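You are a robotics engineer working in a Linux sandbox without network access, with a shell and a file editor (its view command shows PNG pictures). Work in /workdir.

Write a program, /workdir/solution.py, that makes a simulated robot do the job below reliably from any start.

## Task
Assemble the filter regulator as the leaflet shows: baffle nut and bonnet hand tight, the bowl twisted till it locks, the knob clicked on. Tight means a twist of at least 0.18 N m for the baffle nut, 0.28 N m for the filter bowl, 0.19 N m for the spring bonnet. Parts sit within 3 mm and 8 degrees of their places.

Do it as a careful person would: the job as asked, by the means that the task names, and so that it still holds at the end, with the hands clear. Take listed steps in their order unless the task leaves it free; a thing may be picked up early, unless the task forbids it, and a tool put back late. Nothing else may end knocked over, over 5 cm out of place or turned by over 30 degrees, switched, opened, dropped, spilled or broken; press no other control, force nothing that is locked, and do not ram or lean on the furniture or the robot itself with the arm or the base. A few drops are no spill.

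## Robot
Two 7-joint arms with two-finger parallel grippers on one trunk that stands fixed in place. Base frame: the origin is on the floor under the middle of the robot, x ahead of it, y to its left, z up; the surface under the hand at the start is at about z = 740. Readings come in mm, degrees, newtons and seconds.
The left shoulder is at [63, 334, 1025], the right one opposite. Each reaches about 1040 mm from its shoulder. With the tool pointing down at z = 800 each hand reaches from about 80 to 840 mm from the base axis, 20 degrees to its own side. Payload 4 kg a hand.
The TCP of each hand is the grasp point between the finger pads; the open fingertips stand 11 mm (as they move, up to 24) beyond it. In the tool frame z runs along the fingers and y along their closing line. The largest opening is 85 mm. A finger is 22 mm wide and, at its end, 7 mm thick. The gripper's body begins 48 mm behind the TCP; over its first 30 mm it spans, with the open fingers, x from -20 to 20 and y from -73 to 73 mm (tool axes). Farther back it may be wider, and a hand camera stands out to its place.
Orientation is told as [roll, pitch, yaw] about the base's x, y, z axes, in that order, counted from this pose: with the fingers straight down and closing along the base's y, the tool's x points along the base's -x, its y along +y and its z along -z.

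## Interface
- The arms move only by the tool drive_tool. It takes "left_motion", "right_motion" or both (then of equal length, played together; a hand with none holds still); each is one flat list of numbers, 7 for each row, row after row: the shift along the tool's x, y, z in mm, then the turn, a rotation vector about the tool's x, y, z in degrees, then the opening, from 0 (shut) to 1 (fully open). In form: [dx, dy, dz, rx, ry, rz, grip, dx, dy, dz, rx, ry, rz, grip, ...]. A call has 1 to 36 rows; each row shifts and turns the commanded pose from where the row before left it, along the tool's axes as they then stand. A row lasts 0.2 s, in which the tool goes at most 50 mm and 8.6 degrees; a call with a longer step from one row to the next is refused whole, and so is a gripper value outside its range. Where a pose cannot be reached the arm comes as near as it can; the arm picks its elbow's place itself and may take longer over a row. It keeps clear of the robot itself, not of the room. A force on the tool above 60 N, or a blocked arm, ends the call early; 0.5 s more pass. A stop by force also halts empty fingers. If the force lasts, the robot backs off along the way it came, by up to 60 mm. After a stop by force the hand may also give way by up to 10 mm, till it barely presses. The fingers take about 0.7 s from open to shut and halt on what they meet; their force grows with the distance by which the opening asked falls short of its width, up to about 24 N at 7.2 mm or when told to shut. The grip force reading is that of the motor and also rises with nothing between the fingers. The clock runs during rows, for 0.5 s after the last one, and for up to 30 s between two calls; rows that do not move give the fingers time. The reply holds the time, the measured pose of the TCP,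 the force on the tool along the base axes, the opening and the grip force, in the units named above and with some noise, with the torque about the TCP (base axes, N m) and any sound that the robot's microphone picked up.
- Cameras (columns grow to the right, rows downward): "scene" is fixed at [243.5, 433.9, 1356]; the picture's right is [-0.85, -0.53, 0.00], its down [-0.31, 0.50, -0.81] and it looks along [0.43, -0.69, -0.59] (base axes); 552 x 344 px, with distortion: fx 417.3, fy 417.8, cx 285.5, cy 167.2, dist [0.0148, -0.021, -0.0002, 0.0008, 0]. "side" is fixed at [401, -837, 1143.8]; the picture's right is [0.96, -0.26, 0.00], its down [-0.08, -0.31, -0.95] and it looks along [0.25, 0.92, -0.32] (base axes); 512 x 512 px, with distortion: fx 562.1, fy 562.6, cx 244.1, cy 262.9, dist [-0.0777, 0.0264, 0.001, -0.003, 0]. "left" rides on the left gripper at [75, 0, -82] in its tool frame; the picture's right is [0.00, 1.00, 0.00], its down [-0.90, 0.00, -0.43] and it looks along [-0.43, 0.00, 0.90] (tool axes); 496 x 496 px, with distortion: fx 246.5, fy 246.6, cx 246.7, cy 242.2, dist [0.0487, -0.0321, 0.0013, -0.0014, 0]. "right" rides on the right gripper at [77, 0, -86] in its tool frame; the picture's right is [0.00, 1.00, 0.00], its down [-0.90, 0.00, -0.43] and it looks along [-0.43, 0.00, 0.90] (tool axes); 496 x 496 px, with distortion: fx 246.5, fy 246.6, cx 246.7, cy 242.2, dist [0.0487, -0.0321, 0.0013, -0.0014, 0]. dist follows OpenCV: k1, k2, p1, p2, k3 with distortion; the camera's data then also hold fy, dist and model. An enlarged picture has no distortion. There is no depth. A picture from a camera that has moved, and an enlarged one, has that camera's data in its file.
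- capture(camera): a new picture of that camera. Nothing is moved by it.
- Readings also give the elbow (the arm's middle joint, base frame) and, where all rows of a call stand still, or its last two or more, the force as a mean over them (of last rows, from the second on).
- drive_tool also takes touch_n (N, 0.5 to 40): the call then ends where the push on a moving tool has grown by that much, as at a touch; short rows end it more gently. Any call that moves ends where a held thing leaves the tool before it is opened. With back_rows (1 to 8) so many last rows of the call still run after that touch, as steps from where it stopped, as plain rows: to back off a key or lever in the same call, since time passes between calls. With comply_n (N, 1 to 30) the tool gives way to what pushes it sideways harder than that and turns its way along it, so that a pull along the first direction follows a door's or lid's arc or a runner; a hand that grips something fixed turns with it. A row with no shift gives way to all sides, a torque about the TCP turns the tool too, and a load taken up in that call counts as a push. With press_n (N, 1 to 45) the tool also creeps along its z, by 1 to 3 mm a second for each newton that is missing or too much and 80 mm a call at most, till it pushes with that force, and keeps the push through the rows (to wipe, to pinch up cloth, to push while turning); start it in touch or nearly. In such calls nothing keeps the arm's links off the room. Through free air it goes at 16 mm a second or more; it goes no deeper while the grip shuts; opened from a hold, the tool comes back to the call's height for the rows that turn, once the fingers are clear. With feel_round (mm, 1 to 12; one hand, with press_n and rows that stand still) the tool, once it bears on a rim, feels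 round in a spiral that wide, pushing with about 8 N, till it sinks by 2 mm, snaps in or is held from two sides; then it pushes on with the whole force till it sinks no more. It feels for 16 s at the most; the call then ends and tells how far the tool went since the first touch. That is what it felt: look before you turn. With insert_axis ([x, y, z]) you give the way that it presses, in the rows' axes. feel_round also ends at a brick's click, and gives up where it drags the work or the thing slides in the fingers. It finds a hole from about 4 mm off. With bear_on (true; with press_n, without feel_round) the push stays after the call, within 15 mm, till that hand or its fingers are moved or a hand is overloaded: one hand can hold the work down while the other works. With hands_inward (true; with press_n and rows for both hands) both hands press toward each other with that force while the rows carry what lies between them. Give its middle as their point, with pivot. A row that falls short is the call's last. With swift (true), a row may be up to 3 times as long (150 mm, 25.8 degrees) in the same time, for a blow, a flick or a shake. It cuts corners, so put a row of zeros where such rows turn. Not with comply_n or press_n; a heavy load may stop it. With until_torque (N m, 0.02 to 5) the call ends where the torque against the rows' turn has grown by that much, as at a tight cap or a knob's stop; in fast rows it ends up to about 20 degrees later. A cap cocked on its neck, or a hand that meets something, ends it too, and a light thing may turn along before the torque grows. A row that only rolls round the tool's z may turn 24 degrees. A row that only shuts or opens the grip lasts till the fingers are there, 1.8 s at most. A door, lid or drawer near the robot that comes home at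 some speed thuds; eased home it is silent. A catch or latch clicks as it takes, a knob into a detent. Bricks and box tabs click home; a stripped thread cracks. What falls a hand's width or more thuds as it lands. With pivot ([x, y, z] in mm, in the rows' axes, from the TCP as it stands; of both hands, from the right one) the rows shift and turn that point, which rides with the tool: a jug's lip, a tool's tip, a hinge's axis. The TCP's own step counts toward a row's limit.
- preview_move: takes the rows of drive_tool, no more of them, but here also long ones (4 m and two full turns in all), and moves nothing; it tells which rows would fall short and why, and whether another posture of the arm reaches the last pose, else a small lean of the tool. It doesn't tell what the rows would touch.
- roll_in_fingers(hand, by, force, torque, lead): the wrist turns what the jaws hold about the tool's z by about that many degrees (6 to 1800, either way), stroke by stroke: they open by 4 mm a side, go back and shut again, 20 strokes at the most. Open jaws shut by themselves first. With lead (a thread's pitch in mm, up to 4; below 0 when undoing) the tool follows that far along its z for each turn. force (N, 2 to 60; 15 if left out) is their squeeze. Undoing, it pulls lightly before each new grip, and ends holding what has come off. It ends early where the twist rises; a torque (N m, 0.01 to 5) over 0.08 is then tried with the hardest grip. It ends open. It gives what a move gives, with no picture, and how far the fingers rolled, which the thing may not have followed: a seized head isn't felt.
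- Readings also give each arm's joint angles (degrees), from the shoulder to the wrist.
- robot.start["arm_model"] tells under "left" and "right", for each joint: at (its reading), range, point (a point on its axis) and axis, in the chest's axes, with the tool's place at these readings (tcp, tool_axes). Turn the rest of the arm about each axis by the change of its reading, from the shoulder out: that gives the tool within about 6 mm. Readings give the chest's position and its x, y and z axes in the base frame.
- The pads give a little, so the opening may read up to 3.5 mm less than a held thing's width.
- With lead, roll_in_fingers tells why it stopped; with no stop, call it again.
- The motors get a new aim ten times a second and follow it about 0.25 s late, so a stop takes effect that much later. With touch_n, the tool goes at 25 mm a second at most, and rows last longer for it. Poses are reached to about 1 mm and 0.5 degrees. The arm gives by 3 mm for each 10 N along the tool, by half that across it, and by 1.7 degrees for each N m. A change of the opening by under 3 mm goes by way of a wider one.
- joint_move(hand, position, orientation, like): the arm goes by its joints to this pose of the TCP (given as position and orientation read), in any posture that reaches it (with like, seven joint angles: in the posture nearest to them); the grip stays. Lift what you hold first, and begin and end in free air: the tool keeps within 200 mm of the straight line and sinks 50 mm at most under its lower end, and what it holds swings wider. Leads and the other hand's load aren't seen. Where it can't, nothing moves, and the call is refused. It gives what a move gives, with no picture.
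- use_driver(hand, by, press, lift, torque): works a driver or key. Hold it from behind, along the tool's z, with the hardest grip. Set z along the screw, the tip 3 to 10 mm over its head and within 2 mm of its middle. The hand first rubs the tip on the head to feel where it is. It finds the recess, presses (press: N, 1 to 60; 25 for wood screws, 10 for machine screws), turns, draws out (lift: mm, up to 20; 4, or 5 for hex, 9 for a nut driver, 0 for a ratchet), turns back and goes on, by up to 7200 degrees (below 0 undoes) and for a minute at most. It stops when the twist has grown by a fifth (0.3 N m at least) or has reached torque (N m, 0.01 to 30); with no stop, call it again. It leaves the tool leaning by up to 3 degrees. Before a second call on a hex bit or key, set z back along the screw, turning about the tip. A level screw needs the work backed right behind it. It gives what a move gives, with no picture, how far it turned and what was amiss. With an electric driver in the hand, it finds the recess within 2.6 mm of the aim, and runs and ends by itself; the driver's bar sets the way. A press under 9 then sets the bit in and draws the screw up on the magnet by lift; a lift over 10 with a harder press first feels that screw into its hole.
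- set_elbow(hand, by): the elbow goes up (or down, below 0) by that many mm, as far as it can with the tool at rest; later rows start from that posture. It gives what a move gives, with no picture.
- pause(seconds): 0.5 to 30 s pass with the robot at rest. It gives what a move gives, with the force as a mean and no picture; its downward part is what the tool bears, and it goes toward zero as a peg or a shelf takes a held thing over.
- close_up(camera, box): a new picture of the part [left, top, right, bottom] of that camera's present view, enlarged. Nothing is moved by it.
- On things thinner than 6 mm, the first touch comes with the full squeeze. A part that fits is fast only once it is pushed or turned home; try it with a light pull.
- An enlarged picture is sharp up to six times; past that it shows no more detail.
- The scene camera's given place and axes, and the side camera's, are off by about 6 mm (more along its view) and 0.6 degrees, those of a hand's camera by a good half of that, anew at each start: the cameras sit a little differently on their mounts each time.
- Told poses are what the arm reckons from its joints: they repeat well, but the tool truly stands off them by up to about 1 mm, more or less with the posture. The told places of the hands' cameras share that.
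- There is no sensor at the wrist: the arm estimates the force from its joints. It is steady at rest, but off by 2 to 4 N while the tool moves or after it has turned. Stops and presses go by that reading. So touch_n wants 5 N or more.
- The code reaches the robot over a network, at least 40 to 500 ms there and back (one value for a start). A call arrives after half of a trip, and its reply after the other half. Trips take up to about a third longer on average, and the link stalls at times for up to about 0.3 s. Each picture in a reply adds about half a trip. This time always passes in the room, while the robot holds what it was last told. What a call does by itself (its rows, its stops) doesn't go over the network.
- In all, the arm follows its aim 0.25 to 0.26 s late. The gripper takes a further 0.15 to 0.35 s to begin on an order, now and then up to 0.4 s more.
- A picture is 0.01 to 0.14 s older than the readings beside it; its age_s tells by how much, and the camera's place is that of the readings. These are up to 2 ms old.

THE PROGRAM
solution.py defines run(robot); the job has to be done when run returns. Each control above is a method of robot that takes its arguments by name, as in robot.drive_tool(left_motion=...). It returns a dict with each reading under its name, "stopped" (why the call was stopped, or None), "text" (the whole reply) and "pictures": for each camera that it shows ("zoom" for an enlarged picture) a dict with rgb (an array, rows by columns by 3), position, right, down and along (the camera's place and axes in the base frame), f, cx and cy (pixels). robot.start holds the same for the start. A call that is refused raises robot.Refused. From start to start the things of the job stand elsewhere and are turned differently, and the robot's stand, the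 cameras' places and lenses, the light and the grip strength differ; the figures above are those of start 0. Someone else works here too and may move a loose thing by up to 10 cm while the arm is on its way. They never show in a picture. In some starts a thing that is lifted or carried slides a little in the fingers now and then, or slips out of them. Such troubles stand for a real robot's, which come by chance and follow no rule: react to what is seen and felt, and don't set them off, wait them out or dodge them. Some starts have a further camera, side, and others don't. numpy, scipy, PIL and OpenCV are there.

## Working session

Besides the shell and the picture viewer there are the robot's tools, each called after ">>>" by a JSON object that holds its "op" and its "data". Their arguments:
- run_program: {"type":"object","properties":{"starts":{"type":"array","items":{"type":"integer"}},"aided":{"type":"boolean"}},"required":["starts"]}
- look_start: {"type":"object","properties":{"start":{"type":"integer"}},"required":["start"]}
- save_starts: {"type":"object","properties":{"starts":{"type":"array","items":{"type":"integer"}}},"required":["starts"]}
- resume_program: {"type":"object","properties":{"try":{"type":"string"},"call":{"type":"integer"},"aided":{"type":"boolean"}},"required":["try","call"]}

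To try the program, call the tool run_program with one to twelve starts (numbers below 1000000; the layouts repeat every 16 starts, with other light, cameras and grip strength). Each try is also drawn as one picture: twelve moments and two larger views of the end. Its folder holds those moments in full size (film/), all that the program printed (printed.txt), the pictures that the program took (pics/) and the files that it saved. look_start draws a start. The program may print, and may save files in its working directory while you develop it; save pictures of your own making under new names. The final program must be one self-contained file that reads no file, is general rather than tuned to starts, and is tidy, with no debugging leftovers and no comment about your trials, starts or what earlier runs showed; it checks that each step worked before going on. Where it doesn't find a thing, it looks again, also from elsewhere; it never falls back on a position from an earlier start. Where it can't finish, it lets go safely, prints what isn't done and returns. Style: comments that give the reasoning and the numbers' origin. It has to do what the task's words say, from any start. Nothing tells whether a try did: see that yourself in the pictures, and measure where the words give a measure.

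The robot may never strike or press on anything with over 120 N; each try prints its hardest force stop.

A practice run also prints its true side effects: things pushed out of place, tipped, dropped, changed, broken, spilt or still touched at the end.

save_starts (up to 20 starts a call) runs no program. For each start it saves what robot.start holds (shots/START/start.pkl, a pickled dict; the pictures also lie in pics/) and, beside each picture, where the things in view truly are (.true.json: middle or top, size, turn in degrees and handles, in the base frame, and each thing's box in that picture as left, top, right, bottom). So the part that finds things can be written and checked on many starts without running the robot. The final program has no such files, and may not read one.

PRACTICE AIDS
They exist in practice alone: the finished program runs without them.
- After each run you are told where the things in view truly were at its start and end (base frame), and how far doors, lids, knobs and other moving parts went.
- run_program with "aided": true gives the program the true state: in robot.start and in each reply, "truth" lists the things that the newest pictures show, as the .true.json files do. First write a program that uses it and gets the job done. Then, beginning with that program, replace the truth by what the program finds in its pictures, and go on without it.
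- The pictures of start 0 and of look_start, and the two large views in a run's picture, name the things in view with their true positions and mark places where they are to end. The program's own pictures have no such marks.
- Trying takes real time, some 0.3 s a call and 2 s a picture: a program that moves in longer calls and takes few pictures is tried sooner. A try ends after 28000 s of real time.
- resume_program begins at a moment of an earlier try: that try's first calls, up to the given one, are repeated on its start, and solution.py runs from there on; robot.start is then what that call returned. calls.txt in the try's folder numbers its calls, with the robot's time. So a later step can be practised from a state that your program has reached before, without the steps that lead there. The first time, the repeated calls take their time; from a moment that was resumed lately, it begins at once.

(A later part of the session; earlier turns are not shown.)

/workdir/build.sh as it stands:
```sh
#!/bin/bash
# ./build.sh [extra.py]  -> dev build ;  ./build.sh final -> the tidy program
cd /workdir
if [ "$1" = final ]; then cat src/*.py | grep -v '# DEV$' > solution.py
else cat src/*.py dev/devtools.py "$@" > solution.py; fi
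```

```bash
cd /workdir; grep -v "^[0-9]" runs/030_start14/calls.log | cut -c1-190 | grep -v " q 0.0 " | head -120
```

```text
   # STATE 333
   # fit 1 baffle nut [581.9, -57.6, -0.0] d [0.2, -0.1, -0.0] q 0.55 | true-fit [0.1, 0.6, 0.0]
   # fit 2 diaphragm [539.1, -238.5, -0.1] d [0.2, -0.1, -0.0] q 0.8 | true-fit [-0.1, 0.5, 0.1]
   # fit 3 spring bonnet [692.2, -220.4, 0.0] d [0.2, -0.2, 0.0] q 0.54 | true-fit [-0.2, 0.4, -0.0]
   # fit 4 setting knob [518.0, -97.3, -0.1] d [0.2, -0.1, -0.0] q 0.46 | true-fit [0.0, 0.3, 0.1]
   # fit 5 head [670.2, 11.5, 0.0] d [0.2, -0.0, -0.0] yaw -99.9 q 0.72 | true-fit [-0.2, -0.5, -0.0] -100.0
   # fit 6 filter element [581.1, 75.4, 0.0] d [-2.9, 3.4, 0.0] q 0.16 | true-fit [5.9, -7.4, -4.0] TILT 90
   # fit 7 filter element [583.2, 50.5, -0.0] d [-2.3, -3.5, -0.0] q 0.14 | true-fit [3.8, 17.5, -4.0] TILT 90
   # fit 8 filter element [805.4, 447.8, -0.0] d [-0.6, 2.3, -0.0] q 0.04 | true-fit [-218.4, -379.8, -4.0] TILT 90
   # fit 9 filter element [793.4, 456.6, -0.0] d [5.4, 8.1, -0.0] q 0.01 | true-fit [-206.4, -388.6, -4.0] TILT 90
   # fit 10 filter element [805.4, 380.6, -0.0] d [3.9, 5.6, -0.0] q 0.01 | true-fit [-218.4, -312.6, -4.0] TILT 90
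   # fit 11 fallen filter element [588.9, 66.6, 0.0] d [0.4, -2.4, 0.0] q 0.6 | true-fit [-0.2, 0.4, 0.1] TILT 90 heading -30
   # fit 12 fallen filter element [585.3, 68.7, 0.0] d [-3.2, -0.3, 0.0] q 0.6 | true-fit [-0.0, 0.3, 0.1] TILT 90 heading 150
   # fit 13 filter bowl [628.1, 189.0, -0.0] d [-2.4, 7.5, -0.0] q 0.02 | true-fit [-7.1, 12.0, -10.0] TILT 92
   # fit 14 filter bowl [620.2, 184.0, -0.0] d [7.7, 13.0, -0.0] q 0.01 | true-fit [0.8, 17.0, -10.0] TILT 92
   # fit 15 filter bowl [677.3, -133.6, 0.0] d [7.8, 1.4, 0.0] q 0.08 | true-fit [-56.3, 334.6, -10.0] TILT 92
   # fit 16 filter bowl [612.1, 107.3, 0.0] d [5.6, -12.7, 0.0] q 0.02 | true-fit [8.9, 93.7, -10.0] TILT 92
   # fit 17 filter bowl [645.0, 451.1, 0.0] d [11.5, 1.1, 0.0] q 0.09 | true-fit [-24.0, -250.1, -10.0] TILT 92
   # fit 18 fallen filter bowl [619.1, 202.7, -0.0] d [0.6, 1.7, -0.0] q 0.57 | true-fit [1.4, -0.8, -1.7] TILT 92 heading 120
   # fit 19 fallen filter bowl [628.7, 207.5, -0.0] d [10.2, 6.5, -0.0] q 0.16 | true-fit [-7.5, -7.5, -1.7] TILT 92 heading -79
   # fit 20 range spring [482.4, 13.3, -0.0] d [-7.1, 8.8, -0.0] q 0.12 | true-fit [4.6, -8.3, -2.0] TILT 90
   # fit 21 range spring [483.9, -4.3, 0.0] d [0.4, -2.8, 0.0] q 0.2 | true-fit [3.1, 9.3, -2.0] TILT 90
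   # fit 22 fallen range spring [489.9, 4.8, -0.0] d [-1.1, -2.7, -0.0] q 0.47 | true-fit [-0.9, 0.4, 0.4] TILT 90 heading 4
   # fit 23 fallen range spring [485.9, 4.5, 0.0] d [-5.1, -3.0, 0.0] q 0.44 | true-fit [-0.9, 0.4, 0.4] TILT 90 heading -177
   # fit 24 valve poppet [600.9, -140.8, -0.0] d [0.4, -4.3, -0.0] q 0.09 | true-fit [-0.9, -3.2, -5.0] TILT 106
   # fit 25 valve poppet [601.2, -140.7, 0.0] d [0.7, 1.8, 0.0] q 0.22 | true-fit [-1.2, -3.3, -5.0] TILT 106
   # fit 26 valve poppet [813.4, 322.9, 0.0] d [-4.6, 1.9, 0.0] q 0.06 | true-fit [-213.4, -466.9, -5.0] TILT 106
   # fit 27 valve poppet [603.8, 68.8, 0.0] d [3.3, -6.2, 0.0] q 0.11 | true-fit [-3.8, -212.8, -5.0] TILT 106
   # fit 28 valve poppet [534.7, 352.0, 0.0] d [-1.3, 1.0, 0.0] q 0.07 | true-fit [65.3, -496.0, -5.0] TILT 106
   # fit 29 fallen valve poppet [600.9, -144.5, 0.0] d [-1.1, -5.0, 0.0] q 0.3 | true-fit [-0.8, -1.5, -1.0] TILT 106 heading -87
   # fit 30 fallen valve poppet [600.1, -137.9, 0.0] d [-1.9, 1.6, 0.0] q 0.16 | true-fit [-0.8, -4.2, -1.0] TILT 106 heading 110
   # fit 31 fallen valve poppet [600.5, -148.3, 0.0] d [-0.0, -1.3, 0.0] q 0.39 | true-fit [-0.4, 2.3, -1.0] TILT 106 heading -88
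   # fit 32 fallen valve poppet [600.3, -141.8, -0.0] d [-0.2, 5.2, -0.0] q 0.3 | true-fit [-1.1, -0.4, -1.0] TILT 106 heading 116
   # fit 33 fallen valve poppet [443.0, 114.2, 0.0] d [-4.5, -13.3, 0.0] q 0.02 | true-fit [157.8, -256.4, -1.0] TILT 106 heading 68
   # fit 34 fallen valve poppet [435.0, 116.3, -0.0] d [-12.5, -11.2, -0.0] q 0.02 | true-fit [164.0, -258.6, -1.0] TILT 106 heading 120
   # fit 35 fallen valve poppet [439.6, 109.3, 0.0] d [-0.4, 1.3, 0.0] q 0.02 | true-fit [158.7, -254.4, -1.0] TILT 106 heading -148
   # fit 36 fallen valve poppet [442.8, 101.6, 0.0] d [2.8, -6.4, 0.0] q 0.01 | true-fit [158.0, -247.4, -1.0] TILT 106 heading -66
   # fit 37 fallen valve poppet [759.8, 63.4, 0.0] d [-5.7, -4.1, 0.0] q 0.04 | true-fit [-159.6, -209.4, -1.0] TILT 106 heading -86
   # fit 38 fallen valve poppet [760.2, 56.4, 0.0] d [-5.3, -11.1, 0.0] q 0.04 | true-fit [-160.3, -198.4, -1.0] TILT 106 heading 93
   # fit 39 fallen valve poppet [601.2, -147.7, -0.0] d [-0.8, -6.7, -0.0] q 0.44 | true-fit [-1.1, 2.1, -2.4] TILT 106 heading -86
   # fit 40 fallen valve poppet [600.6, -139.9, -0.0] d [-1.4, 1.1, -0.0] q 0.17 | true-fit [-1.3, -2.7, -2.4] TILT 106 heading 118
   # shift fallen filter element right lean 0 gap 8.0
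   # fit 41 fallen filter element [588.8, 66.7, -0.0] d [-0.1, 0.1, -0.0] q 0.56 | true-fit [-0.1, 0.2, 0.1] TILT 90 heading -31
   # STATE 380
   # fit 42 baffle nut [581.6, -57.7, -0.0] d [-0.3, -0.1, -0.0] q 0.55 | true-fit [0.4, 0.7, 0.0]
   # fit 43 diaphragm [538.9, -238.6, -0.2] d [-0.3, -0.1, -0.0] q 0.81 | true-fit [0.1, 0.6, 0.2]
   # fit 44 spring bonnet [691.9, -220.4, 0.0] d [-0.3, -0.0, -0.0] q 0.55 | true-fit [0.1, 0.4, -0.0]
   # fit 45 setting knob [517.7, -97.4, -0.1] d [-0.3, -0.0, -0.0] q 0.47 | true-fit [0.3, 0.4, 0.1]
   # fit 46 head [670.2, 11.5, 0.0] d [0.0, -0.1, 0.0] yaw -99.9 q 0.7 | true-fit [-0.2, -0.5, -0.0] -100.0
   # fit 47 fallen filter bowl [619.0, 202.6, -0.0] d [-0.1, -0.1, -0.0] q 0.61 | true-fit [1.5, -0.8, -1.7] TILT 92 heading 119
   # fit 48 fallen range spring [489.9, 4.5, -0.0] d [0.0, -0.3, -0.0] q 0.55 | true-fit [-0.9, 0.7, 0.4] TILT 90 heading 5
   # fit 49 fallen valve poppet [600.2, -146.9, -0.0] d [-1.0, 0.8, -0.0] q 0.37 | true-fit [-0.1, 1.3, -2.4] TILT 106 heading -85
   # fit 50 fallen filter element [578.6, 61.4, 0.0] d [-0.5, -5.8, 0.0] q 0.59 | true-fit [0.4, 0.6, 0.1] TILT 90 heading -179
   # shift steep fallen filter element left gap 8.0
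   # fit 51 fallen filter element [581.9, 62.1, 0.0] d [3.4, 0.8, 0.0] q 0.4 | true-fit [-2.9, -0.2, 0.1] TILT 90 heading -179
   # STATE 405
   # fit 52 baffle nut [581.8, -57.6, -0.0] d [0.2, 0.1, -0.0] q 0.54 | true-fit [0.2, 0.6, 0.0]
   # fit 53 diaphragm [539.0, -238.6, -0.2] d [0.2, 0.1, -0.0] q 0.8 | true-fit [-0.0, 0.6, 0.2]
   # fit 54 spring bonnet [692.1, -220.4, 0.0] d [0.2, 0.1, 0.0] q 0.56 | true-fit [-0.1, 0.4, -0.0]
   # fit 55 setting knob [517.9, -97.2, -0.1] d [0.2, 0.1, -0.0] q 0.49 | true-fit [0.1, 0.2, 0.1]
   # fit 56 head [670.0, 11.6, 0.0] d [-0.2, 0.1, 0.0] yaw -99.8 q 0.71 | true-fit [-0.0, -0.6, -0.0] -100.0
   # fit 57 fallen filter bowl [619.1, 202.7, -0.0] d [0.1, 0.1, -0.0] q 0.52 | true-fit [1.4, -0.9, -1.7] TILT 92 heading 120
   # fit 58 fallen range spring [489.7, 4.7, -0.0] d [-0.2, 0.2, -0.0] q 0.43 | true-fit [-0.7, 0.5, 0.4] TILT 90 heading 6
   # fit 59 fallen valve poppet [600.5, -147.1, -0.0] d [0.3, -0.2, -0.0] q 0.4 | true-fit [-0.4, 1.6, -2.4] TILT 106 heading -86
   # fit 60 filter element [589.2, 61.7, 0.0] d [-0.5, -0.5, 0.0] q 0.74 | true-fit [-0.2, 0.3, 1.0] TILT 180
   # shift fallen filter bowl left lean 0 gap 8.0
   # fit 61 fallen filter bowl [621.6, 202.6, -0.0] d [2.5, -0.1, -0.0] q 0.39 | true-fit [-1.1, -0.7, -1.7] TILT 92 heading 119
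   # STATE 432
   # fit 62 baffle nut [581.4, -57.4, -0.0] d [-0.4, 0.2, -0.0] q 0.58 | true-fit [0.6, 0.4, 0.0]
   # fit 63 diaphragm [538.7, -238.5, -0.2] d [-0.3, 0.1, -0.0] q 0.81 | true-fit [0.3, 0.5, 0.2]
   # fit 64 spring bonnet [691.7, -220.3, 0.0] d [-0.3, 0.1, 0.0] q 0.57 | true-fit [0.3, 0.3, -0.0]
   # fit 65 setting knob [517.5, -97.2, -0.1] d [-0.3, 0.0, -0.0] q 0.48 | true-fit [0.5, 0.2, 0.1]
   # fit 66 head [670.0, 11.6, 0.0] d [-0.1, 0.0, -0.0] yaw -99.9 q 0.71 | true-fit [0.0, -0.6, -0.0] -100.0
   # fit 67 fallen range spring [489.7, 4.8, -0.0] d [-0.0, 0.1, -0.0] q 0.47 | true-fit [-0.7, 0.4, 0.4] TILT 90 heading 5
   # fit 68 fallen valve poppet [600.2, -146.7, -0.0] d [-0.4, 0.4, 0.0] q 0.37 | true-fit [-0.1, 1.1, -2.4] TILT 106 heading -86
   # fit 69 filter element [589.1, 61.9, 0.0] d [-0.1, 0.2, 0.0] q 0.79 | true-fit [-0.1, 0.1, 1.0] TILT 180
   # fit 70 fallen filter bowl [619.5, 202.2, -0.0] d [-2.4, -0.5, -0.0] q 0.59 | true-fit [0.5, -1.2, -1.7] TILT 92 heading -179
   # shift steep fallen filter bowl left gap 8.0
   # fit 71 fallen filter bowl [623.7, 202.5, -0.0] d [4.2, 0.3, -0.0] q 0.86 | true-fit [-3.6, -1.5, -1.7] TILT 92 heading -179
   # STATE 457
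   # fit 72 baffle nut [581.8, -57.4, -0.0] d [0.4, -0.0, -0.0] q 0.56 | true-fit [0.2, 0.4, 0.0]
   # fit 73 diaphragm [539.0, -238.4, -0.2] d [0.3, 0.1, -0.0] q 0.82 | true-fit [-0.0, 0.4, 0.2]
   # fit 74 spring bonnet [692.1, -220.2, 0.0] d [0.4, 0.2, 0.0] q 0.54 | true-fit [-0.1, 0.2, -0.0]
   # fit 75 setting knob [517.8, -97.2, -0.1] d [0.3, 0.0, -0.0] q 0.55 | true-fit [0.2, 0.2, 0.1]
   # fit 76 head [669.9, 11.8, 0.0] d [-0.1, 0.2, -0.0] yaw -99.8 q 0.69 | true-fit [0.1, -0.8, -0.0] -100.0
   # fit 77 fallen range spring [489.5, 4.7, -0.0] d [-0.1, -0.0, -0.0] q 0.53 | true-fit [-0.6, 0.5, 0.4] TILT 90 heading 5
   # fit 78 fallen valve poppet [600.4, -146.7, -0.0] d [0.2, -0.0, -0.0] q 0.41 | true-fit [-0.2, 1.1, -2.4] TILT 106 heading -84
   # fit 79 filter element [588.9, 62.0, 0.0] d [-0.2, 0.1, 0.0] q 0.74 | true-fit [0.1, -0.0, 1.0] TILT 180
   # fit 80 filter bowl [664.8, 203.8, -0.0] d [-0.5, -0.0, -0.0] q 0.57 | true-fit [-43.8, -2.8, -10.0] TILT 92
   # shift fallen valve poppet right lean 0 gap 8.0
   # fit 81 fallen valve poppet [600.2, -147.5, -0.0] d [-0.2, -0.8, -0.0] q 0.73 | true-fit [-0.1, 1.9, -2.4] TILT 106 heading -86
   # STATE 483
   # fit 82 baffle nut [581.5, -57.8, -0.0] d [-0.2, -0.3, -0.0] q 0.59 | true-fit [0.5, 0.8, 0.0]
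   # fit 83 diaphragm [538.8, -238.7, -0.2] d [-0.2, -0.3, -0.0] q 0.81 | true-fit [0.2, 0.7, 0.2]
   # fit 84 spring bonnet [691.8, -220.4, 0.0] d [-0.3, -0.3, 0.0] q 0.59 | true-fit [0.2, 0.4, -0.0]
   # fit 85 setting knob [517.6, -97.5, -0.1] d [-0.3, -0.3, -0.0] q 0.48 | true-fit [0.4, 0.5, 0.1]
   # fit 86 head [670.1, 11.6, 0.0] d [0.2, -0.2, -0.0] yaw -99.9 q 0.71 | true-fit [-0.1, -0.6, -0.0] -100.0
   # fit 87 fallen range spring [489.8, 5.1, -0.0] d [0.3, 0.4, -0.0] q 0.5 | true-fit [-0.8, 0.0, 0.4] TILT 90 heading 4
   # fit 88 filter element [589.2, 61.9, 0.0] d [0.3, -0.2, 0.0] q 0.77 | true-fit [-0.2, 0.1, 1.0] TILT 180
   # fit 89 filter bowl [665.1, 203.6, -0.0] d [0.3, -0.2, -0.0] q 0.57 | true-fit [-44.1, -2.6, -10.0] TILT 92
   # fit 90 fallen valve poppet [500.8, -167.8, -0.0] d [0.7, -0.6, -0.0] q 0.44 | true-fit [97.6, 23.8, -2.4] TILT 106 heading -179
   # shift steep fallen valve poppet right gap 8.0
   # fit 91 fallen valve poppet [501.7, -167.9, 0.0] d [0.9, -0.1, 0.0] q 0.56 | true-fit [96.8, 23.9, -2.4] TILT 106 heading -180
   # STATE 508
   # fit 92 baffle nut [581.5, -57.4, -0.0] d [0.0, 0.4, -0.0] q 0.61 | true-fit [0.5, 0.4, 0.0]
   # fit 93 diaphragm [538.8, -238.3, -0.2] d [-0.0, 0.4, -0.0] q 0.81 | true-fit [0.2, 0.3, 0.2]
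   # fit 94 spring bonnet [691.8, -220.2, 0.0] d [-0.0, 0.2, 0.0] q 0.55 | true-fit [0.2, 0.2, -0.0]
   # fit 95 setting knob [517.6, -97.1, -0.1] d [0.0, 0.4, -0.0] q 0.52 | true-fit [0.4, 0.1, 0.1]
   # fit 96 head [669.8, 11.5, 0.0] d [-0.3, -0.1, 0.0] yaw -99.9 q 0.73 | true-fit [0.2, -0.5, -0.0] -100.0
   # fit 97 fallen range spring [489.4, 4.4, -0.0] d [-0.4, -0.7, -0.0] q 0.53 | true-fit [-0.4, 0.7, 0.4] TILT 90 heading 5
   # fit 98 filter element [588.9, 61.7, 0.0] d [-0.3, -0.1, 0.0] q 0.8 | true-fit [0.1, 0.3, 1.0] TILT 180
   # fit 99 filter bowl [664.8, 203.5, -0.0] d [-0.3, -0.0, -0.0] q 0.55 | true-fit [-43.8, -2.5, -10.0] TILT 92
   # fit 100 valve poppet [510.3, -168.7, 0.0] d [-2.0, -0.6, 0.0] q 0.33 | true-fit [89.7, 24.7, -5.0] TILT 106
   # shift fallen range spring left lean 0 gap 8.0
   # fit 101 fallen range spring [488.9, 5.3, -0.0] d [-0.5, 0.9, -0.0] q 0.65 | true-fit [0.1, -0.2, 0.4] TILT 90 heading 5
   # STATE 534
   # fit 102 baffle nut [581.5, -57.6, -0.0] d [-0.0, -0.1, -0.0] q 0.57 | true-fit [0.5, 0.6, 0.0]
   # fit 103 diaphragm [538.8, -238.4, -0.2] d [0.1, -0.1, -0.0] q 0.81 | true-fit [0.2, 0.4, 0.2]
   # fit 104 spring bonnet [691.8, -220.3, 0.0] d [0.0, -0.0, 0.0] q 0.56 | true-fit [0.2, 0.3, -0.0]
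   # fit 105 setting knob [517.7, -97.3, -0.1] d [0.1, -0.1, -0.0] q 0.48 | true-fit [0.3, 0.3, 0.1]
```

View /workdir/runs/030_start14/film.png

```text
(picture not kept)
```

```bash
cd /workdir; ./build.sh; python3 -c "import solution"; rm -rf dev/src_030; cp -r src dev/src_030
```

```text
(no output)
```

>>> {"op": "run_program", "data": {"starts": [16,7,14,15,4,100,101,102,103,104,105,106], "aided": true}}

```text
start 16: the program ran to its end; ended at 1072 s after 510 calls; force stops 0; side effects: none; picture: runs/031_start16/film.png
truly, at the start (base frame, mm): regulator head middle [708.0, -194.0, 783.0], turned 72.0 degrees; swirl ring middle [558.0, -44.0, 746.0], turned -140.0 degrees; filter element middle [725.0, 16.0, 756.0], turned -125.0 degrees; valve poppet middle [644.0, -79.0, 749.0], turned 94.0 degrees; diaphragm middle [602.0, -181.0, 748.0], turned -178.0 degrees; range spring middle [502.0, -199.0, 756.0], turned -37.0 degrees; baffle nut middle [603.0, 73.0, 745.0], turned -170.0 degrees; filter bowl middle [518.0, 106.0, 781.0], turned -92.0 degrees; spring bonnet middle [713.0, -334.0, 765.0], turned -100.0 degrees; setting knob middle [589.0, -251.0, 751.0], turned 164.0 degrees; coil spring middle [538.0, 250.0, 747.0], turned 120.0 degrees; cylinder cap middle [614.0, 216.0, 744.0], turned -55.0 degrees; coil spring middle [542.0, 300.0, 747.0], turned 50.0 degrees; cylinder cap middle [610.0, 288.0, 744.0], turned -90.0 degrees; switching valve middle [545.0, -598.0, 773.0], turned -90.0 degrees; cylinder cap middle [692.0, 216.0, 744.0], turned 15.0 degrees
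truly, at the end (base frame, mm): regulator head middle [658.0, 30.0, 783.0], turned -100.0 degrees; swirl ring middle [665.0, 70.0, 782.0], turned -143.0 degrees; filter element middle [665.0, 69.0, 801.0], turned -115.0 degrees; valve poppet middle [651.0, -9.0, 767.0], turned 118.0 degrees; diaphragm middle [651.0, -9.0, 784.0], turned 132.0 degrees; range spring middle [651.0, -8.0, 796.0], turned -17.0 degrees; baffle nut middle [666.0, 70.0, 822.0], turned 173.0 degrees; filter bowl middle [666.0, 70.0, 817.0], turned 178.0 degrees; spring bonnet middle [651.0, -9.0, 802.0], turned 87.0 degrees; setting knob middle [651.0, -9.0, 827.0], turned 164.0 degrees; coil spring middle [542.0, 400.0, 747.0], turned -90.0 degrees; thin piston middle [542.0, 460.0, 750.0], turned -90.0 degrees; coil spring middle [538.0, 350.0, 747.0], turned -20.0 degrees; coil spring middle [542.0, 300.0, 747.0], turned 50.0 degrees; switching valve middle [545.0, -598.0, 773.0], turned -90.0 degrees; coil spring middle [538.0, 250.0, 747.0], turned 120.0 degrees
The baffle nut is tight: 0.25 N m measured, 0.18 asked.
The filter bowl is tight: 0.35 N m measured, 0.28 asked.
The spring bonnet is tight: 0.30 N m measured, 0.19 asked.
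The filter regulator is assembled.

start 7: the program ran to its end; ended at 1153 s after 557 calls; force stops 0; side effects: none; picture: runs/031_start7/film.png
truly, at the start (base frame, mm): regulator head middle [722.0, -90.0, 783.0], turned 73.0 degrees; swirl ring middle [609.0, -279.0, 746.0], turned 86.0 degrees; filter element middle [661.0, 136.0, 756.0], turned 122.0 degrees; valve poppet middle [754.0, 30.0, 749.0], turned -88.0 degrees; diaphragm middle [575.0, 161.0, 748.0], turned -11.0 degrees; range spring middle [763.0, 72.0, 756.0], turned -36.0 degrees; baffle nut middle [687.0, 50.0, 745.0], turned -144.0 degrees; filter bowl middle [572.0, -23.0, 781.0], turned -46.0 degrees; spring bonnet middle [463.0, -149.0, 765.0], turned -61.0 degrees; setting knob middle [666.0, -260.0, 751.0], turned 29.0 degrees; coil spring middle [538.0, 300.0, 747.0], turned 120.0 degrees; cylinder cap middle [614.0, 266.0, 744.0], turned -55.0 degrees; coil spring middle [542.0, 350.0, 747.0], turned 50.0 degrees; cylinder cap middle [610.0, 338.0, 744.0], turned -90.0 degrees; coil spring middle [538.0, 400.0, 747.0], turned -20.0 degrees; cylinder cap middle [692.0, 266.0, 744.0], turned 15.0 degrees
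truly, at the end (base frame, mm): regulator head middle [499.0, 28.0, 783.0], turned 89.0 degrees; swirl ring middle [498.0, -12.0, 782.0], turned 85.0 degrees; filter element middle [498.0, -12.0, 801.0], turned 121.0 degrees; valve poppet middle [499.0, 68.0, 767.0], turned -43.0 degrees; diaphragm middle [499.0, 68.0, 784.0], turned 29.0 degrees; range spring middle [499.0, 68.0, 796.0], turned -5.0 degrees; baffle nut middle [498.0, -12.0, 822.0], turned -160.0 degrees; filter bowl middle [498.0, -12.0, 817.0], turned -136.0 degrees; spring bonnet middle [499.0, 68.0, 802.0], turned 123.0 degrees; setting knob middle [499.0, 68.0, 827.0], turned 29.0 degrees; coil spring middle [538.0, 400.0, 747.0], turned -20.0 degrees; coil spring middle [542.0, 450.0, 747.0], turned -90.0 degrees; coil spring middle [542.0, 350.0, 747.0], turned 50.0 degrees; thin piston middle [542.0, 510.0, 750.0], turned -90.0 degrees; switching valve middle [545.0, -548.0, 773.0], turned -90.0 degrees; coil spring middle [538.0, 300.0, 747.0], turned 120.0 degrees
Looking again: the filter element is not where it was.
The baffle nut is tight: 0.34 N m measured, 0.18 asked.
The filter bowl is tight: 0.77 N m measured, 0.28 asked.
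The spring bonnet is tight: 0.39 N m measured, 0.19 asked.
The filter regulator is assembled.

start 14: the program ran to its end; ended at 1132 s after 482 calls; force stops 0; side effects: none; picture: runs/031_start14/film.png
truly, at the start (base frame, mm): regulator head middle [680.0, 19.0, 783.0], turned -91.0 degrees; swirl ring middle [521.0, 95.0, 746.0], turned 40.0 degrees; filter element middle [602.0, 58.0, 756.0], turned 108.0 degrees; valve poppet middle [659.0, -141.0, 749.0], turned -152.0 degrees; diaphragm middle [539.0, -238.0, 748.0], turned -13.0 degrees; range spring middle [506.0, 3.0, 756.0], turned -117.0 degrees; baffle nut middle [582.0, -57.0, 745.0], turned 165.0 degrees; filter bowl middle [599.0, 118.0, 781.0], turned 88.0 degrees; spring bonnet middle [687.0, -219.0, 765.0], turned -176.0 degrees; setting knob middle [518.0, -97.0, 751.0], turned 98.0 degrees; switching valve middle [545.0, -498.0, 773.0], turned -90.0 degrees; coil spring middle [538.0, 350.0, 747.0], turned 120.0 degrees; switching valve middle [633.0, -498.0, 773.0], turned -90.0 degrees; cylinder cap middle [614.0, 316.0, 744.0], turned -55.0 degrees; switching valve middle [545.0, -562.0, 773.0], turned -90.0 degrees; coil spring middle [542.0, 400.0, 747.0], turned 50.0 degrees
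truly, at the end (base frame, mm): regulator head middle [672.0, 11.0, 783.0], turned -99.0 degrees; swirl ring middle [678.0, 50.0, 782.0], turned 28.0 degrees; filter element middle [679.0, 50.0, 801.0], turned 29.0 degrees; valve poppet middle [666.0, -29.0, 767.0], turned 166.0 degrees; diaphragm middle [665.0, -28.0, 784.0], turned -63.0 degrees; range spring middle [666.0, -28.0, 796.0], turned -167.0 degrees; baffle nut middle [679.0, 50.0, 822.0], turned 151.0 degrees; filter bowl middle [679.0, 50.0, 817.0], turned -1.0 degrees; spring bonnet middle [666.0, -29.0, 802.0], turned -2.0 degrees; setting knob middle [666.0, -29.0, 827.0], turned 98.0 degrees; coil spring middle [538.0, 450.0, 747.0], turned -20.0 degrees; coil spring middle [542.0, 400.0, 747.0], turned 50.0 degrees; switching valve middle [545.0, -498.0, 773.0], turned -90.0 degrees; coil spring middle [538.0, 350.0, 747.0], turned 120.0 degrees; coil spring middle [542.0, 500.0, 747.0], turned -90.0 degrees; switching valve middle [545.0, -562.0, 773.0], turned -90.0 degrees
The baffle nut is tight: 0.28 N m measured, 0.18 asked.
The filter bowl is tight: 1.07 N m measured, 0.28 asked.
The spring bonnet is tight: 0.45 N m measured, 0.19 asked.
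The filter regulator is assembled.

start 15: the program ran to its end; ended at 1223 s after 503 calls; force stops 0; side effects: none; picture: runs/031_start15/film.png
truly, at the start (base frame, mm): regulator head middle [723.0, -138.0, 783.0], turned -89.0 degrees; swirl ring middle [606.0, -287.0, 746.0], turned -4.0 degrees; filter element middle [594.0, 141.0, 756.0], turned -117.0 degrees; valve poppet middle [628.0, -161.0, 749.0], turned -74.0 degrees; diaphragm middle [596.0, -225.0, 748.0], turned -103.0 degrees; range spring middle [652.0, -7.0, 756.0], turned 75.0 degrees; baffle nut middle [584.0, 53.0, 745.0], turned 96.0 degrees; filter bowl middle [655.0, 67.0, 781.0], turned 34.0 degrees; spring bonnet middle [720.0, -304.0, 765.0], turned 11.0 degrees; setting knob middle [786.0, -88.0, 751.0], turned -88.0 degrees; coil spring middle [588.0, 250.0, 747.0], turned 120.0 degrees; cylinder cap middle [664.0, 216.0, 744.0], turned -55.0 degrees; coil spring middle [592.0, 300.0, 747.0], turned 50.0 degrees; cylinder cap middle [660.0, 288.0, 744.0], turned -90.0 degrees; cylinder cap middle [742.0, 216.0, 744.0], turned 15.0 degrees; coil spring middle [588.0, 350.0, 747.0], turned -20.0 degrees
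truly, at the end (base frame, mm): regulator head middle [549.0, -82.0, 783.0], turned -90.0 degrees; swirl ring middle [549.0, -42.0, 782.0], turned 2.0 degrees; filter element middle [549.0, -42.0, 801.0], turned -116.0 degrees; valve poppet middle [549.0, -122.0, 767.0], turned -111.0 degrees; diaphragm middle [549.0, -122.0, 784.0], turned -142.0 degrees; range spring middle [549.0, -123.0, 796.0], turned 45.0 degrees; baffle nut middle [549.0, -42.0, 822.0], turned 84.0 degrees; filter bowl middle [549.0, -42.0, 817.0], turned -56.0 degrees; spring bonnet middle [549.0, -122.0, 802.0], turned -169.0 degrees; setting knob middle [549.0, -122.0, 827.0], turned -88.0 degrees; coil spring middle [592.0, 400.0, 747.0], turned -90.0 degrees; thin piston middle [592.0, 460.0, 750.0], turned -90.0 degrees; coil spring middle [588.0, 350.0, 747.0], turned -20.0 degrees; coil spring middle [592.0, 300.0, 747.0], turned 50.0 degrees; coil spring middle [588.0, 250.0, 747.0], turned 120.0 degrees; switching valve middle [595.0, -598.0, 773.0], turned -90.0 degrees
The baffle nut is tight: 0.29 N m measured, 0.18 asked.
The filter bowl is tight: 0.85 N m measured, 0.28 asked.
The spring bonnet is tight: 0.32 N m measured, 0.19 asked.
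The filter regulator is assembled.

start 4: the program ran to its end; ended at 1092 s after 563 calls; force stops 0; side effects: none; picture: runs/031_start4/film.png
truly, at the start (base frame, mm): regulator head middle [694.0, -67.0, 783.0], turned 19.0 degrees; swirl ring middle [662.0, 34.0, 746.0], turned 80.0 degrees; filter element middle [593.0, 38.0, 756.0], turned 142.0 degrees; valve poppet middle [759.0, 62.0, 749.0], turned -177.0 degrees; diaphragm middle [668.0, -251.0, 748.0], turned -140.0 degrees; range spring middle [580.0, 103.0, 756.0], turned 164.0 degrees; baffle nut middle [561.0, 153.0, 745.0], turned -180.0 degrees; filter bowl middle [678.0, 139.0, 781.0], turned 3.0 degrees; spring bonnet middle [570.0, -171.0, 765.0], turned -88.0 degrees; setting knob middle [734.0, -159.0, 751.0], turned 94.0 degrees; coil spring middle [588.0, 300.0, 747.0], turned 120.0 degrees; cylinder cap middle [664.0, 266.0, 744.0], turned -55.0 degrees; coil spring middle [592.0, 350.0, 747.0], turned 50.0 degrees; cylinder cap middle [660.0, 338.0, 744.0], turned -90.0 degrees; coil spring middle [588.0, 400.0, 747.0], turned -20.0 degrees; cylinder cap middle [742.0, 266.0, 744.0], turned 15.0 degrees
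truly, at the end (base frame, mm): regulator head middle [568.0, -32.0, 783.0], turned 91.0 degrees; swirl ring middle [569.0, -71.0, 782.0], turned 77.0 degrees; filter element middle [569.0, -72.0, 801.0], turned 143.0 degrees; valve poppet middle [567.0, 8.0, 767.0], turned -173.0 degrees; diaphragm middle [566.0, 8.0, 784.0], turned 180.0 degrees; range spring middle [566.0, 7.0, 796.0], turned -155.0 degrees; baffle nut middle [568.0, -72.0, 822.0], turned -177.0 degrees; filter bowl middle [568.0, -72.0, 817.0], turned -86.0 degrees; spring bonnet middle [567.0, 8.0, 802.0], turned 92.0 degrees; setting knob middle [567.0, 8.0, 827.0], turned 94.0 degrees; coil spring middle [588.0, 400.0, 747.0], turned -20.0 degrees; coil spring middle [592.0, 450.0, 747.0], turned -90.0 degrees; coil spring middle [592.0, 350.0, 747.0], turned 50.0 degrees; thin piston middle [592.0, 510.0, 750.0], turned -90.0 degrees; switching valve middle [595.0, -548.0, 773.0], turned -90.0 degrees; coil spring middle [588.0, 300.0, 747.0], turned 120.0 degrees
The baffle nut is tight: 0.67 N m measured, 0.18 asked.
The filter bowl is tight: 0.67 N m measured, 0.28 asked.
Looking again: the valve poppet slipped out of the fingers.
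While backing off, stopped in row 1 (left hand): the held thing left the tool; the commanded pose is now the measured one.
The spring bonnet is tight: 0.58 N m measured, 0.19 asked.
The filter regulator is assembled.

start 100: the program ran to its end; ended at 1223 s after 556 calls; force stops 0; side effects: none; picture: runs/031_start100/film.png
truly, at the start (base frame, mm): regulator head middle [694.0, -67.0, 783.0], turned 19.0 degrees; swirl ring middle [662.0, 34.0, 746.0], turned 80.0 degrees; filter element middle [593.0, 38.0, 756.0], turned 142.0 degrees; valve poppet middle [759.0, 62.0, 749.0], turned -177.0 degrees; diaphragm middle [668.0, -251.0, 748.0], turned -140.0 degrees; range spring middle [580.0, 103.0, 756.0], turned 164.0 degrees; baffle nut middle [561.0, 153.0, 745.0], turned -180.0 degrees; filter bowl middle [678.0, 139.0, 781.0], turned 3.0 degrees; spring bonnet middle [570.0, -171.0, 765.0], turned -88.0 degrees; setting knob middle [734.0, -159.0, 751.0], turned 94.0 degrees; coil spring middle [588.0, 300.0, 747.0], turned 120.0 degrees; cylinder cap middle [664.0, 266.0, 744.0], turned -55.0 degrees; coil spring middle [592.0, 350.0, 747.0], turned 50.0 degrees; switching valve middle [595.0, -548.0, 773.0], turned -90.0 degrees; cylinder cap middle [660.0, 338.0, 744.0], turned -90.0 degrees; coil spring middle [588.0, 400.0, 747.0], turned -20.0 degrees
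truly, at the end (base frame, mm): regulator head middle [676.0, -3.0, 783.0], turned -91.0 degrees; swirl ring middle [677.0, 36.0, 782.0], turned 72.0 degrees; filter element middle [677.0, 36.0, 801.0], turned 141.0 degrees; valve poppet middle [675.0, -43.0, 767.0], turned -139.0 degrees; diaphragm middle [675.0, -44.0, 784.0], turned -175.0 degrees; range spring middle [676.0, -44.0, 796.0], turned 125.0 degrees; baffle nut middle [677.0, 37.0, 822.0], turned -177.0 degrees; filter bowl middle [677.0, 37.0, 817.0], turned -88.0 degrees; spring bonnet middle [675.0, -43.0, 802.0], turned 92.0 degrees; setting knob middle [675.0, -43.0, 827.0], turned 94.0 degrees; coil spring middle [588.0, 400.0, 747.0], turned -20.0 degrees; coil spring middle [592.0, 450.0, 747.0], turned -90.0 degrees; coil spring middle [592.0, 350.0, 747.0], turned 50.0 degrees; thin piston middle [592.0, 510.0, 750.0], turned -90.0 degrees; switching valve middle [595.0, -548.0, 773.0], turned -90.0 degrees; coil spring middle [588.0, 300.0, 747.0], turned 120.0 degrees
The baffle nut is tight: 0.33 N m measured, 0.18 asked.
The filter bowl is tight: 0.82 N m measured, 0.28 asked.
The spring bonnet is tight: 0.28 N m measured, 0.19 asked.
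The filter regulator is assembled.

start 101: the program ran to its end; ended at 1138 s after 506 calls; force stops 0; side effects: none; picture: runs/031_start101/film.png
truly, at the start (base frame, mm): regulator head middle [657.0, 8.0, 783.0], turned -87.0 degrees; swirl ring middle [609.0, 138.0, 746.0], turned 47.0 degrees; filter element middle [622.0, 254.0, 756.0], turned -154.0 degrees; valve poppet middle [759.0, 91.0, 749.0], turned 70.0 degrees; diaphragm middle [547.0, 43.0, 748.0], turned -104.0 degrees; range spring middle [514.0, -133.0, 756.0], turned -36.0 degrees; baffle nut middle [725.0, 265.0, 745.0], turned -46.0 degrees; filter bowl middle [531.0, 174.0, 781.0], turned -157.0 degrees; spring bonnet middle [665.0, -175.0, 765.0], turned 7.0 degrees; setting knob middle [538.0, -25.0, 751.0], turned -17.0 degrees; switching valve middle [545.0, -448.0, 773.0], turned -90.0 degrees; switching valve middle [633.0, -448.0, 773.0], turned -90.0 degrees; coil spring middle [538.0, 400.0, 747.0], turned 120.0 degrees; cylinder cap middle [614.0, 366.0, 744.0], turned -55.0 degrees; coil spring middle [542.0, 450.0, 747.0], turned 50.0 degrees; switching valve middle [545.0, -512.0, 773.0], turned -90.0 degrees
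truly, at the end (base frame, mm): regulator head middle [661.0, 9.0, 783.0], turned -86.0 degrees; swirl ring middle [658.0, 48.0, 782.0], turned 45.0 degrees; filter element middle [659.0, 48.0, 801.0], turned -151.0 degrees; valve poppet middle [664.0, -31.0, 767.0], turned 48.0 degrees; diaphragm middle [663.0, -31.0, 784.0], turned -134.0 degrees; range spring middle [663.0, -32.0, 796.0], turned -65.0 degrees; baffle nut middle [658.0, 49.0, 822.0], turned -69.0 degrees; filter bowl middle [658.0, 49.0, 817.0], turned 113.0 degrees; spring bonnet middle [663.0, -31.0, 802.0], turned -170.0 degrees; setting knob middle [663.0, -31.0, 827.0], turned -17.0 degrees; switching valve middle [545.0, -448.0, 773.0], turned -90.0 degrees; coil spring middle [538.0, 400.0, 747.0], turned 120.0 degrees; coil spring middle [542.0, 450.0, 747.0], turned 50.0 degrees; switching valve middle [545.0, -512.0, 773.0], turned -90.0 degrees; coil spring middle [538.0, 500.0, 747.0], turned -20.0 degrees; cylinder cap middle [610.0, 438.0, 744.0], turned -90.0 degrees
The baffle nut is tight: 0.34 N m measured, 0.18 asked.
The filter bowl is tight: 0.76 N m measured, 0.28 asked.
The spring bonnet is tight: 0.34 N m measured, 0.19 asked.
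The filter regulator is assembled.

start 102: the program ran to its end; ended at 992 s after 504 calls; force stops 0; side effects: none; picture: runs/031_start102/film.png
truly, at the start (base frame, mm): regulator head middle [699.0, -22.0, 783.0], turned 74.0 degrees; swirl ring middle [513.0, 72.0, 746.0], turned -125.0 degrees; filter element middle [682.0, -206.0, 756.0], turned -5.0 degrees; valve poppet middle [764.0, -183.0, 749.0], turned -142.0 degrees; diaphragm middle [589.0, 25.0, 748.0], turned 172.0 degrees; range spring middle [561.0, -40.0, 756.0], turned -17.0 degrees; baffle nut middle [707.0, 152.0, 745.0], turned -163.0 degrees; filter bowl middle [555.0, 222.0, 781.0], turned 51.0 degrees; spring bonnet middle [493.0, -100.0, 765.0], turned 104.0 degrees; setting knob middle [604.0, -225.0, 751.0], turned 114.0 degrees; switching valve middle [545.0, -498.0, 773.0], turned -90.0 degrees; switching valve middle [633.0, -498.0, 773.0], turned -90.0 degrees; coil spring middle [538.0, 350.0, 747.0], turned 120.0 degrees; switching valve middle [545.0, -562.0, 773.0], turned -90.0 degrees; cylinder cap middle [614.0, 316.0, 744.0], turned -55.0 degrees; coil spring middle [542.0, 400.0, 747.0], turned 50.0 degrees
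truly, at the end (base frame, mm): regulator head middle [649.0, -41.0, 783.0], turned -90.0 degrees; swirl ring middle [649.0, -1.0, 782.0], turned -124.0 degrees; filter element middle [649.0, -1.0, 801.0], turned -4.0 degrees; valve poppet middle [650.0, -81.0, 767.0], turned 174.0 degrees; diaphragm middle [649.0, -82.0, 784.0], turned 122.0 degrees; range spring middle [650.0, -82.0, 796.0], turned -56.0 degrees; baffle nut middle [649.0, -1.0, 822.0], turned -178.0 degrees; filter bowl middle [649.0, -1.0, 817.0], turned -39.0 degrees; spring bonnet middle [649.0, -81.0, 802.0], turned -76.0 degrees; setting knob middle [649.0, -81.0, 827.0], turned 114.0 degrees; coil spring middle [538.0, 450.0, 747.0], turned -20.0 degrees; coil spring middle [542.0, 400.0, 747.0], turned 50.0 degrees; switching valve middle [545.0, -498.0, 773.0], turned -90.0 degrees; coil spring middle [538.0, 350.0, 747.0], turned 120.0 degrees; coil spring middle [542.0, 500.0, 747.0], turned -90.0 degrees; switching valve middle [545.0, -562.0, 773.0], turned -90.0 degrees
The baffle nut is tight: 0.31 N m measured, 0.18 asked.
The filter bowl is tight: 0.88 N m measured, 0.28 asked.
The spring bonnet is tight: 0.44 N m measured, 0.19 asked.
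The filter regulator is assembled.

start 103: the program ran to its end; ended at 1073 s after 543 calls; force stops 0; side effects: none; picture: runs/031_start103/film.png
truly, at the start (base frame, mm): regulator head middle [722.0, -90.0, 783.0], turned 73.0 degrees; swirl ring middle [609.0, -279.0, 746.0], turned 86.0 degrees; filter element middle [661.0, 136.0, 756.0], turned 122.0 degrees; valve poppet middle [754.0, 30.0, 749.0], turned -88.0 degrees; diaphragm middle [575.0, 161.0, 748.0], turned -11.0 degrees; range spring middle [763.0, 72.0, 756.0], turned -36.0 degrees; baffle nut middle [687.0, 50.0, 745.0], turned -144.0 degrees; filter bowl middle [572.0, -23.0, 781.0], turned -46.0 degrees; spring bonnet middle [463.0, -149.0, 765.0], turned -61.0 degrees; setting knob middle [666.0, -260.0, 751.0], turned 29.0 degrees; coil spring middle [538.0, 300.0, 747.0], turned 120.0 degrees; coil spring middle [542.0, 350.0, 747.0], turned 50.0 degrees; cylinder cap middle [614.0, 266.0, 744.0], turned -55.0 degrees; cylinder cap middle [610.0, 338.0, 744.0], turned -90.0 degrees; coil spring middle [538.0, 400.0, 747.0], turned -20.0 degrees; cylinder cap middle [692.0, 266.0, 744.0], turned 15.0 degrees
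truly, at the end (base frame, mm): regulator head middle [498.0, 30.0, 783.0], turned 89.0 degrees; swirl ring middle [498.0, -10.0, 782.0], turned 84.0 degrees; filter element middle [497.0, -10.0, 801.0], turned 120.0 degrees; valve poppet middle [499.0, 70.0, 767.0], turned -46.0 degrees; diaphragm middle [499.0, 70.0, 784.0], turned 29.0 degrees; range spring middle [499.0, 70.0, 796.0], turned -35.0 degrees; baffle nut middle [497.0, -10.0, 822.0], turned -165.0 degrees; filter bowl middle [497.0, -10.0, 817.0], turned -136.0 degrees; spring bonnet middle [499.0, 70.0, 802.0], turned 119.0 degrees; setting knob middle [499.0, 70.0, 827.0], turned 29.0 degrees; coil spring middle [538.0, 400.0, 747.0], turned -20.0 degrees; coil spring middle [542.0, 450.0, 747.0], turned -90.0 degrees; coil spring middle [542.0, 350.0, 747.0], turned 50.0 degrees; thin piston middle [542.0, 510.0, 750.0], turned -90.0 degrees; switching valve middle [545.0, -548.0, 773.0], turned -90.0 degrees; coil spring middle [538.0, 300.0, 747.0], turned 120.0 degrees
The baffle nut is tight: 0.30 N m measured, 0.18 asked.
The filter bowl is tight: 0.94 N m measured, 0.28 asked.
Looking again: the range spring is not where it was.
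The spring bonnet is tight: 0.41 N m measured, 0.19 asked.
The filter regulator is assembled.

start 104: the program ran to its end; ended at 1005 s after 513 calls; force stops 0; side effects: none; picture: runs/031_start104/film.png
truly, at the start (base frame, mm): regulator head middle [691.0, 89.0, 783.0], turned -162.0 degrees; swirl ring middle [749.0, 193.0, 746.0], turned -111.0 degrees; filter element middle [566.0, -34.0, 756.0], turned 8.0 degrees; valve poppet middle [555.0, 74.0, 749.0], turned 64.0 degrees; diaphragm middle [625.0, -25.0, 748.0], turned 177.0 degrees; range spring middle [552.0, 157.0, 756.0], turned -57.0 degrees; baffle nut middle [727.0, 252.0, 745.0], turned 94.0 degrees; filter bowl middle [632.0, 242.0, 781.0], turned -170.0 degrees; spring bonnet middle [589.0, -226.0, 765.0], turned 75.0 degrees; setting knob middle [727.0, -173.0, 751.0], turned 49.0 degrees; coil spring middle [588.0, 350.0, 747.0], turned 120.0 degrees; cylinder cap middle [664.0, 316.0, 744.0], turned -55.0 degrees; coil spring middle [592.0, 400.0, 747.0], turned 50.0 degrees; cylinder cap middle [660.0, 388.0, 744.0], turned -90.0 degrees; coil spring middle [588.0, 450.0, 747.0], turned -20.0 degrees; cylinder cap middle [742.0, 316.0, 744.0], turned 15.0 degrees
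truly, at the end (base frame, mm): regulator head middle [611.0, 100.0, 783.0], turned -91.0 degrees; swirl ring middle [611.0, 139.0, 782.0], turned -107.0 degrees; filter element middle [611.0, 139.0, 801.0], turned 7.0 degrees; valve poppet middle [610.0, 60.0, 767.0], turned 104.0 degrees; diaphragm middle [609.0, 60.0, 784.0], turned 137.0 degrees; range spring middle [609.0, 60.0, 796.0], turned -47.0 degrees; baffle nut middle [611.0, 140.0, 822.0], turned 81.0 degrees; filter bowl middle [611.0, 140.0, 817.0], turned 99.0 degrees; spring bonnet middle [610.0, 60.0, 802.0], turned -101.0 degrees; setting knob middle [610.0, 60.0, 827.0], turned 49.0 degrees; coil spring middle [588.0, 450.0, 747.0], turned -20.0 degrees; coil spring middle [592.0, 400.0, 747.0], turned 50.0 degrees; switching valve middle [595.0, -498.0, 773.0], turned -90.0 degrees; coil spring middle [588.0, 350.0, 747.0], turned 120.0 degrees; coil spring middle [592.0, 500.0, 747.0], turned -90.0 degrees; switching valve middle [595.0, -562.0, 773.0], turned -90.0 degrees
The baffle nut is tight: 0.29 N m measured, 0.18 asked.
The filter bowl is tight: 0.50 N m measured, 0.28 asked.
The spring bonnet is tight: 0.30 N m measured, 0.19 asked.
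The filter regulator is assembled.

start 105: the program ran to its end; ended at 1018 s after 483 calls; force stops 0; side effects: none; picture: runs/031_start105/film.png
truly, at the start (base frame, mm): regulator head middle [729.0, -105.0, 783.0], turned -101.0 degrees; swirl ring middle [623.0, -151.0, 746.0], turned 37.0 degrees; filter element middle [574.0, -86.0, 756.0], turned 123.0 degrees; valve poppet middle [602.0, 106.0, 749.0], turned 146.0 degrees; diaphragm middle [548.0, -9.0, 748.0], turned 147.0 degrees; range spring middle [686.0, 55.0, 756.0], turned -129.0 degrees; baffle nut middle [550.0, 68.0, 745.0], turned 72.0 degrees; filter bowl middle [532.0, -186.0, 781.0], turned -19.0 degrees; spring bonnet middle [568.0, -323.0, 765.0], turned 96.0 degrees; setting knob middle [691.0, -279.0, 751.0], turned -131.0 degrees; coil spring middle [538.0, 250.0, 747.0], turned 120.0 degrees; cylinder cap middle [614.0, 216.0, 744.0], turned -55.0 degrees; coil spring middle [542.0, 300.0, 747.0], turned 50.0 degrees; cylinder cap middle [610.0, 288.0, 744.0], turned -90.0 degrees; coil spring middle [538.0, 350.0, 747.0], turned -20.0 degrees; switching valve middle [545.0, -598.0, 773.0], turned -90.0 degrees
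truly, at the end (base frame, mm): regulator head middle [628.0, -19.0, 783.0], turned 109.0 degrees; swirl ring middle [641.0, -56.0, 782.0], turned 34.0 degrees; filter element middle [641.0, -57.0, 801.0], turned 123.0 degrees; valve poppet middle [615.0, 19.0, 767.0], turned 125.0 degrees; diaphragm middle [614.0, 19.0, 784.0], turned 126.0 degrees; range spring middle [615.0, 18.0, 796.0], turned -149.0 degrees; baffle nut middle [641.0, -56.0, 822.0], turned 56.0 degrees; filter bowl middle [641.0, -56.0, 817.0], turned -108.0 degrees; spring bonnet middle [614.0, 19.0, 802.0], turned -83.0 degrees; setting knob middle [614.0, 19.0, 827.0], turned -131.0 degrees; coil spring middle [542.0, 400.0, 747.0], turned -90.0 degrees; thin piston middle [542.0, 460.0, 750.0], turned -90.0 degrees; coil spring middle [538.0, 350.0, 747.0], turned -20.0 degrees; coil spring middle [542.0, 300.0, 747.0], turned 50.0 degrees; switching valve middle [545.0, -598.0, 773.0], turned -90.0 degrees; coil spring middle [538.0, 250.0, 747.0], turned 120.0 degrees
The baffle nut is tight: 0.26 N m measured, 0.18 asked.
The filter bowl is tight: 0.70 N m measured, 0.28 asked.
The spring bonnet is tight: 0.34 N m measured, 0.19 asked.
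The filter regulator is assembled.

start 106: the program ran to its end; ended at 1022 s after 508 calls; force stops 0; side effects: none; picture: runs/031_start106/film.png
truly, at the start (base frame, mm): regulator head middle [729.0, 34.0, 783.0], turned -79.0 degrees; swirl ring middle [638.0, 288.0, 746.0], turned -13.0 degrees; filter element middle [572.0, 100.0, 756.0], turned -159.0 degrees; valve poppet middle [629.0, 131.0, 749.0], turned 124.0 degrees; diaphragm middle [615.0, -48.0, 748.0], turned -52.0 degrees; range spring middle [675.0, -211.0, 756.0], turned 24.0 degrees; baffle nut middle [511.0, 71.0, 745.0], turned 134.0 degrees; filter bowl middle [710.0, 231.0, 781.0], turned -75.0 degrees; spring bonnet middle [695.0, -145.0, 765.0], turned -90.0 degrees; setting knob middle [544.0, -75.0, 751.0], turned 63.0 degrees; cylinder cap middle [614.0, 366.0, 744.0], turned -55.0 degrees; coil spring middle [538.0, 400.0, 747.0], turned 120.0 degrees; switching valve middle [545.0, -448.0, 773.0], turned -90.0 degrees; cylinder cap middle [692.0, 366.0, 744.0], turned 15.0 degrees; coil spring middle [542.0, 450.0, 747.0], turned 50.0 degrees; cylinder cap middle [610.0, 438.0, 744.0], turned -90.0 degrees
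truly, at the end (base frame, mm): regulator head middle [523.0, -59.0, 783.0], turned -91.0 degrees; swirl ring middle [524.0, -20.0, 782.0], turned -13.0 degrees; filter element middle [523.0, -20.0, 801.0], turned -160.0 degrees; valve poppet middle [522.0, -100.0, 767.0], turned 158.0 degrees; diaphragm middle [522.0, -99.0, 784.0], turned -112.0 degrees; range spring middle [522.0, -99.0, 796.0], turned -16.0 degrees; baffle nut middle [523.0, -19.0, 822.0], turned 132.0 degrees; filter bowl middle [523.0, -19.0, 817.0], turned -165.0 degrees; spring bonnet middle [522.0, -99.0, 802.0], turned 93.0 degrees; setting knob middle [522.0, -99.0, 827.0], turned 63.0 degrees; switching valve middle [545.0, -448.0, 773.0], turned -90.0 degrees; coil spring middle [538.0, 400.0, 747.0], turned 120.0 degrees; coil spring middle [542.0, 450.0, 747.0], turned 50.0 degrees; switching valve middle [545.0, -512.0, 773.0], turned -90.0 degrees; coil spring middle [538.0, 500.0, 747.0], turned -20.0 degrees; cylinder cap middle [610.0, 438.0, 744.0], turned -90.0 degrees
The baffle nut is tight: 0.38 N m measured, 0.18 asked.
The filter bowl is tight: 0.86 N m measured, 0.28 asked.
The spring bonnet is tight: 0.34 N m measured, 0.19 asked.
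The filter regulator is assembled.
```

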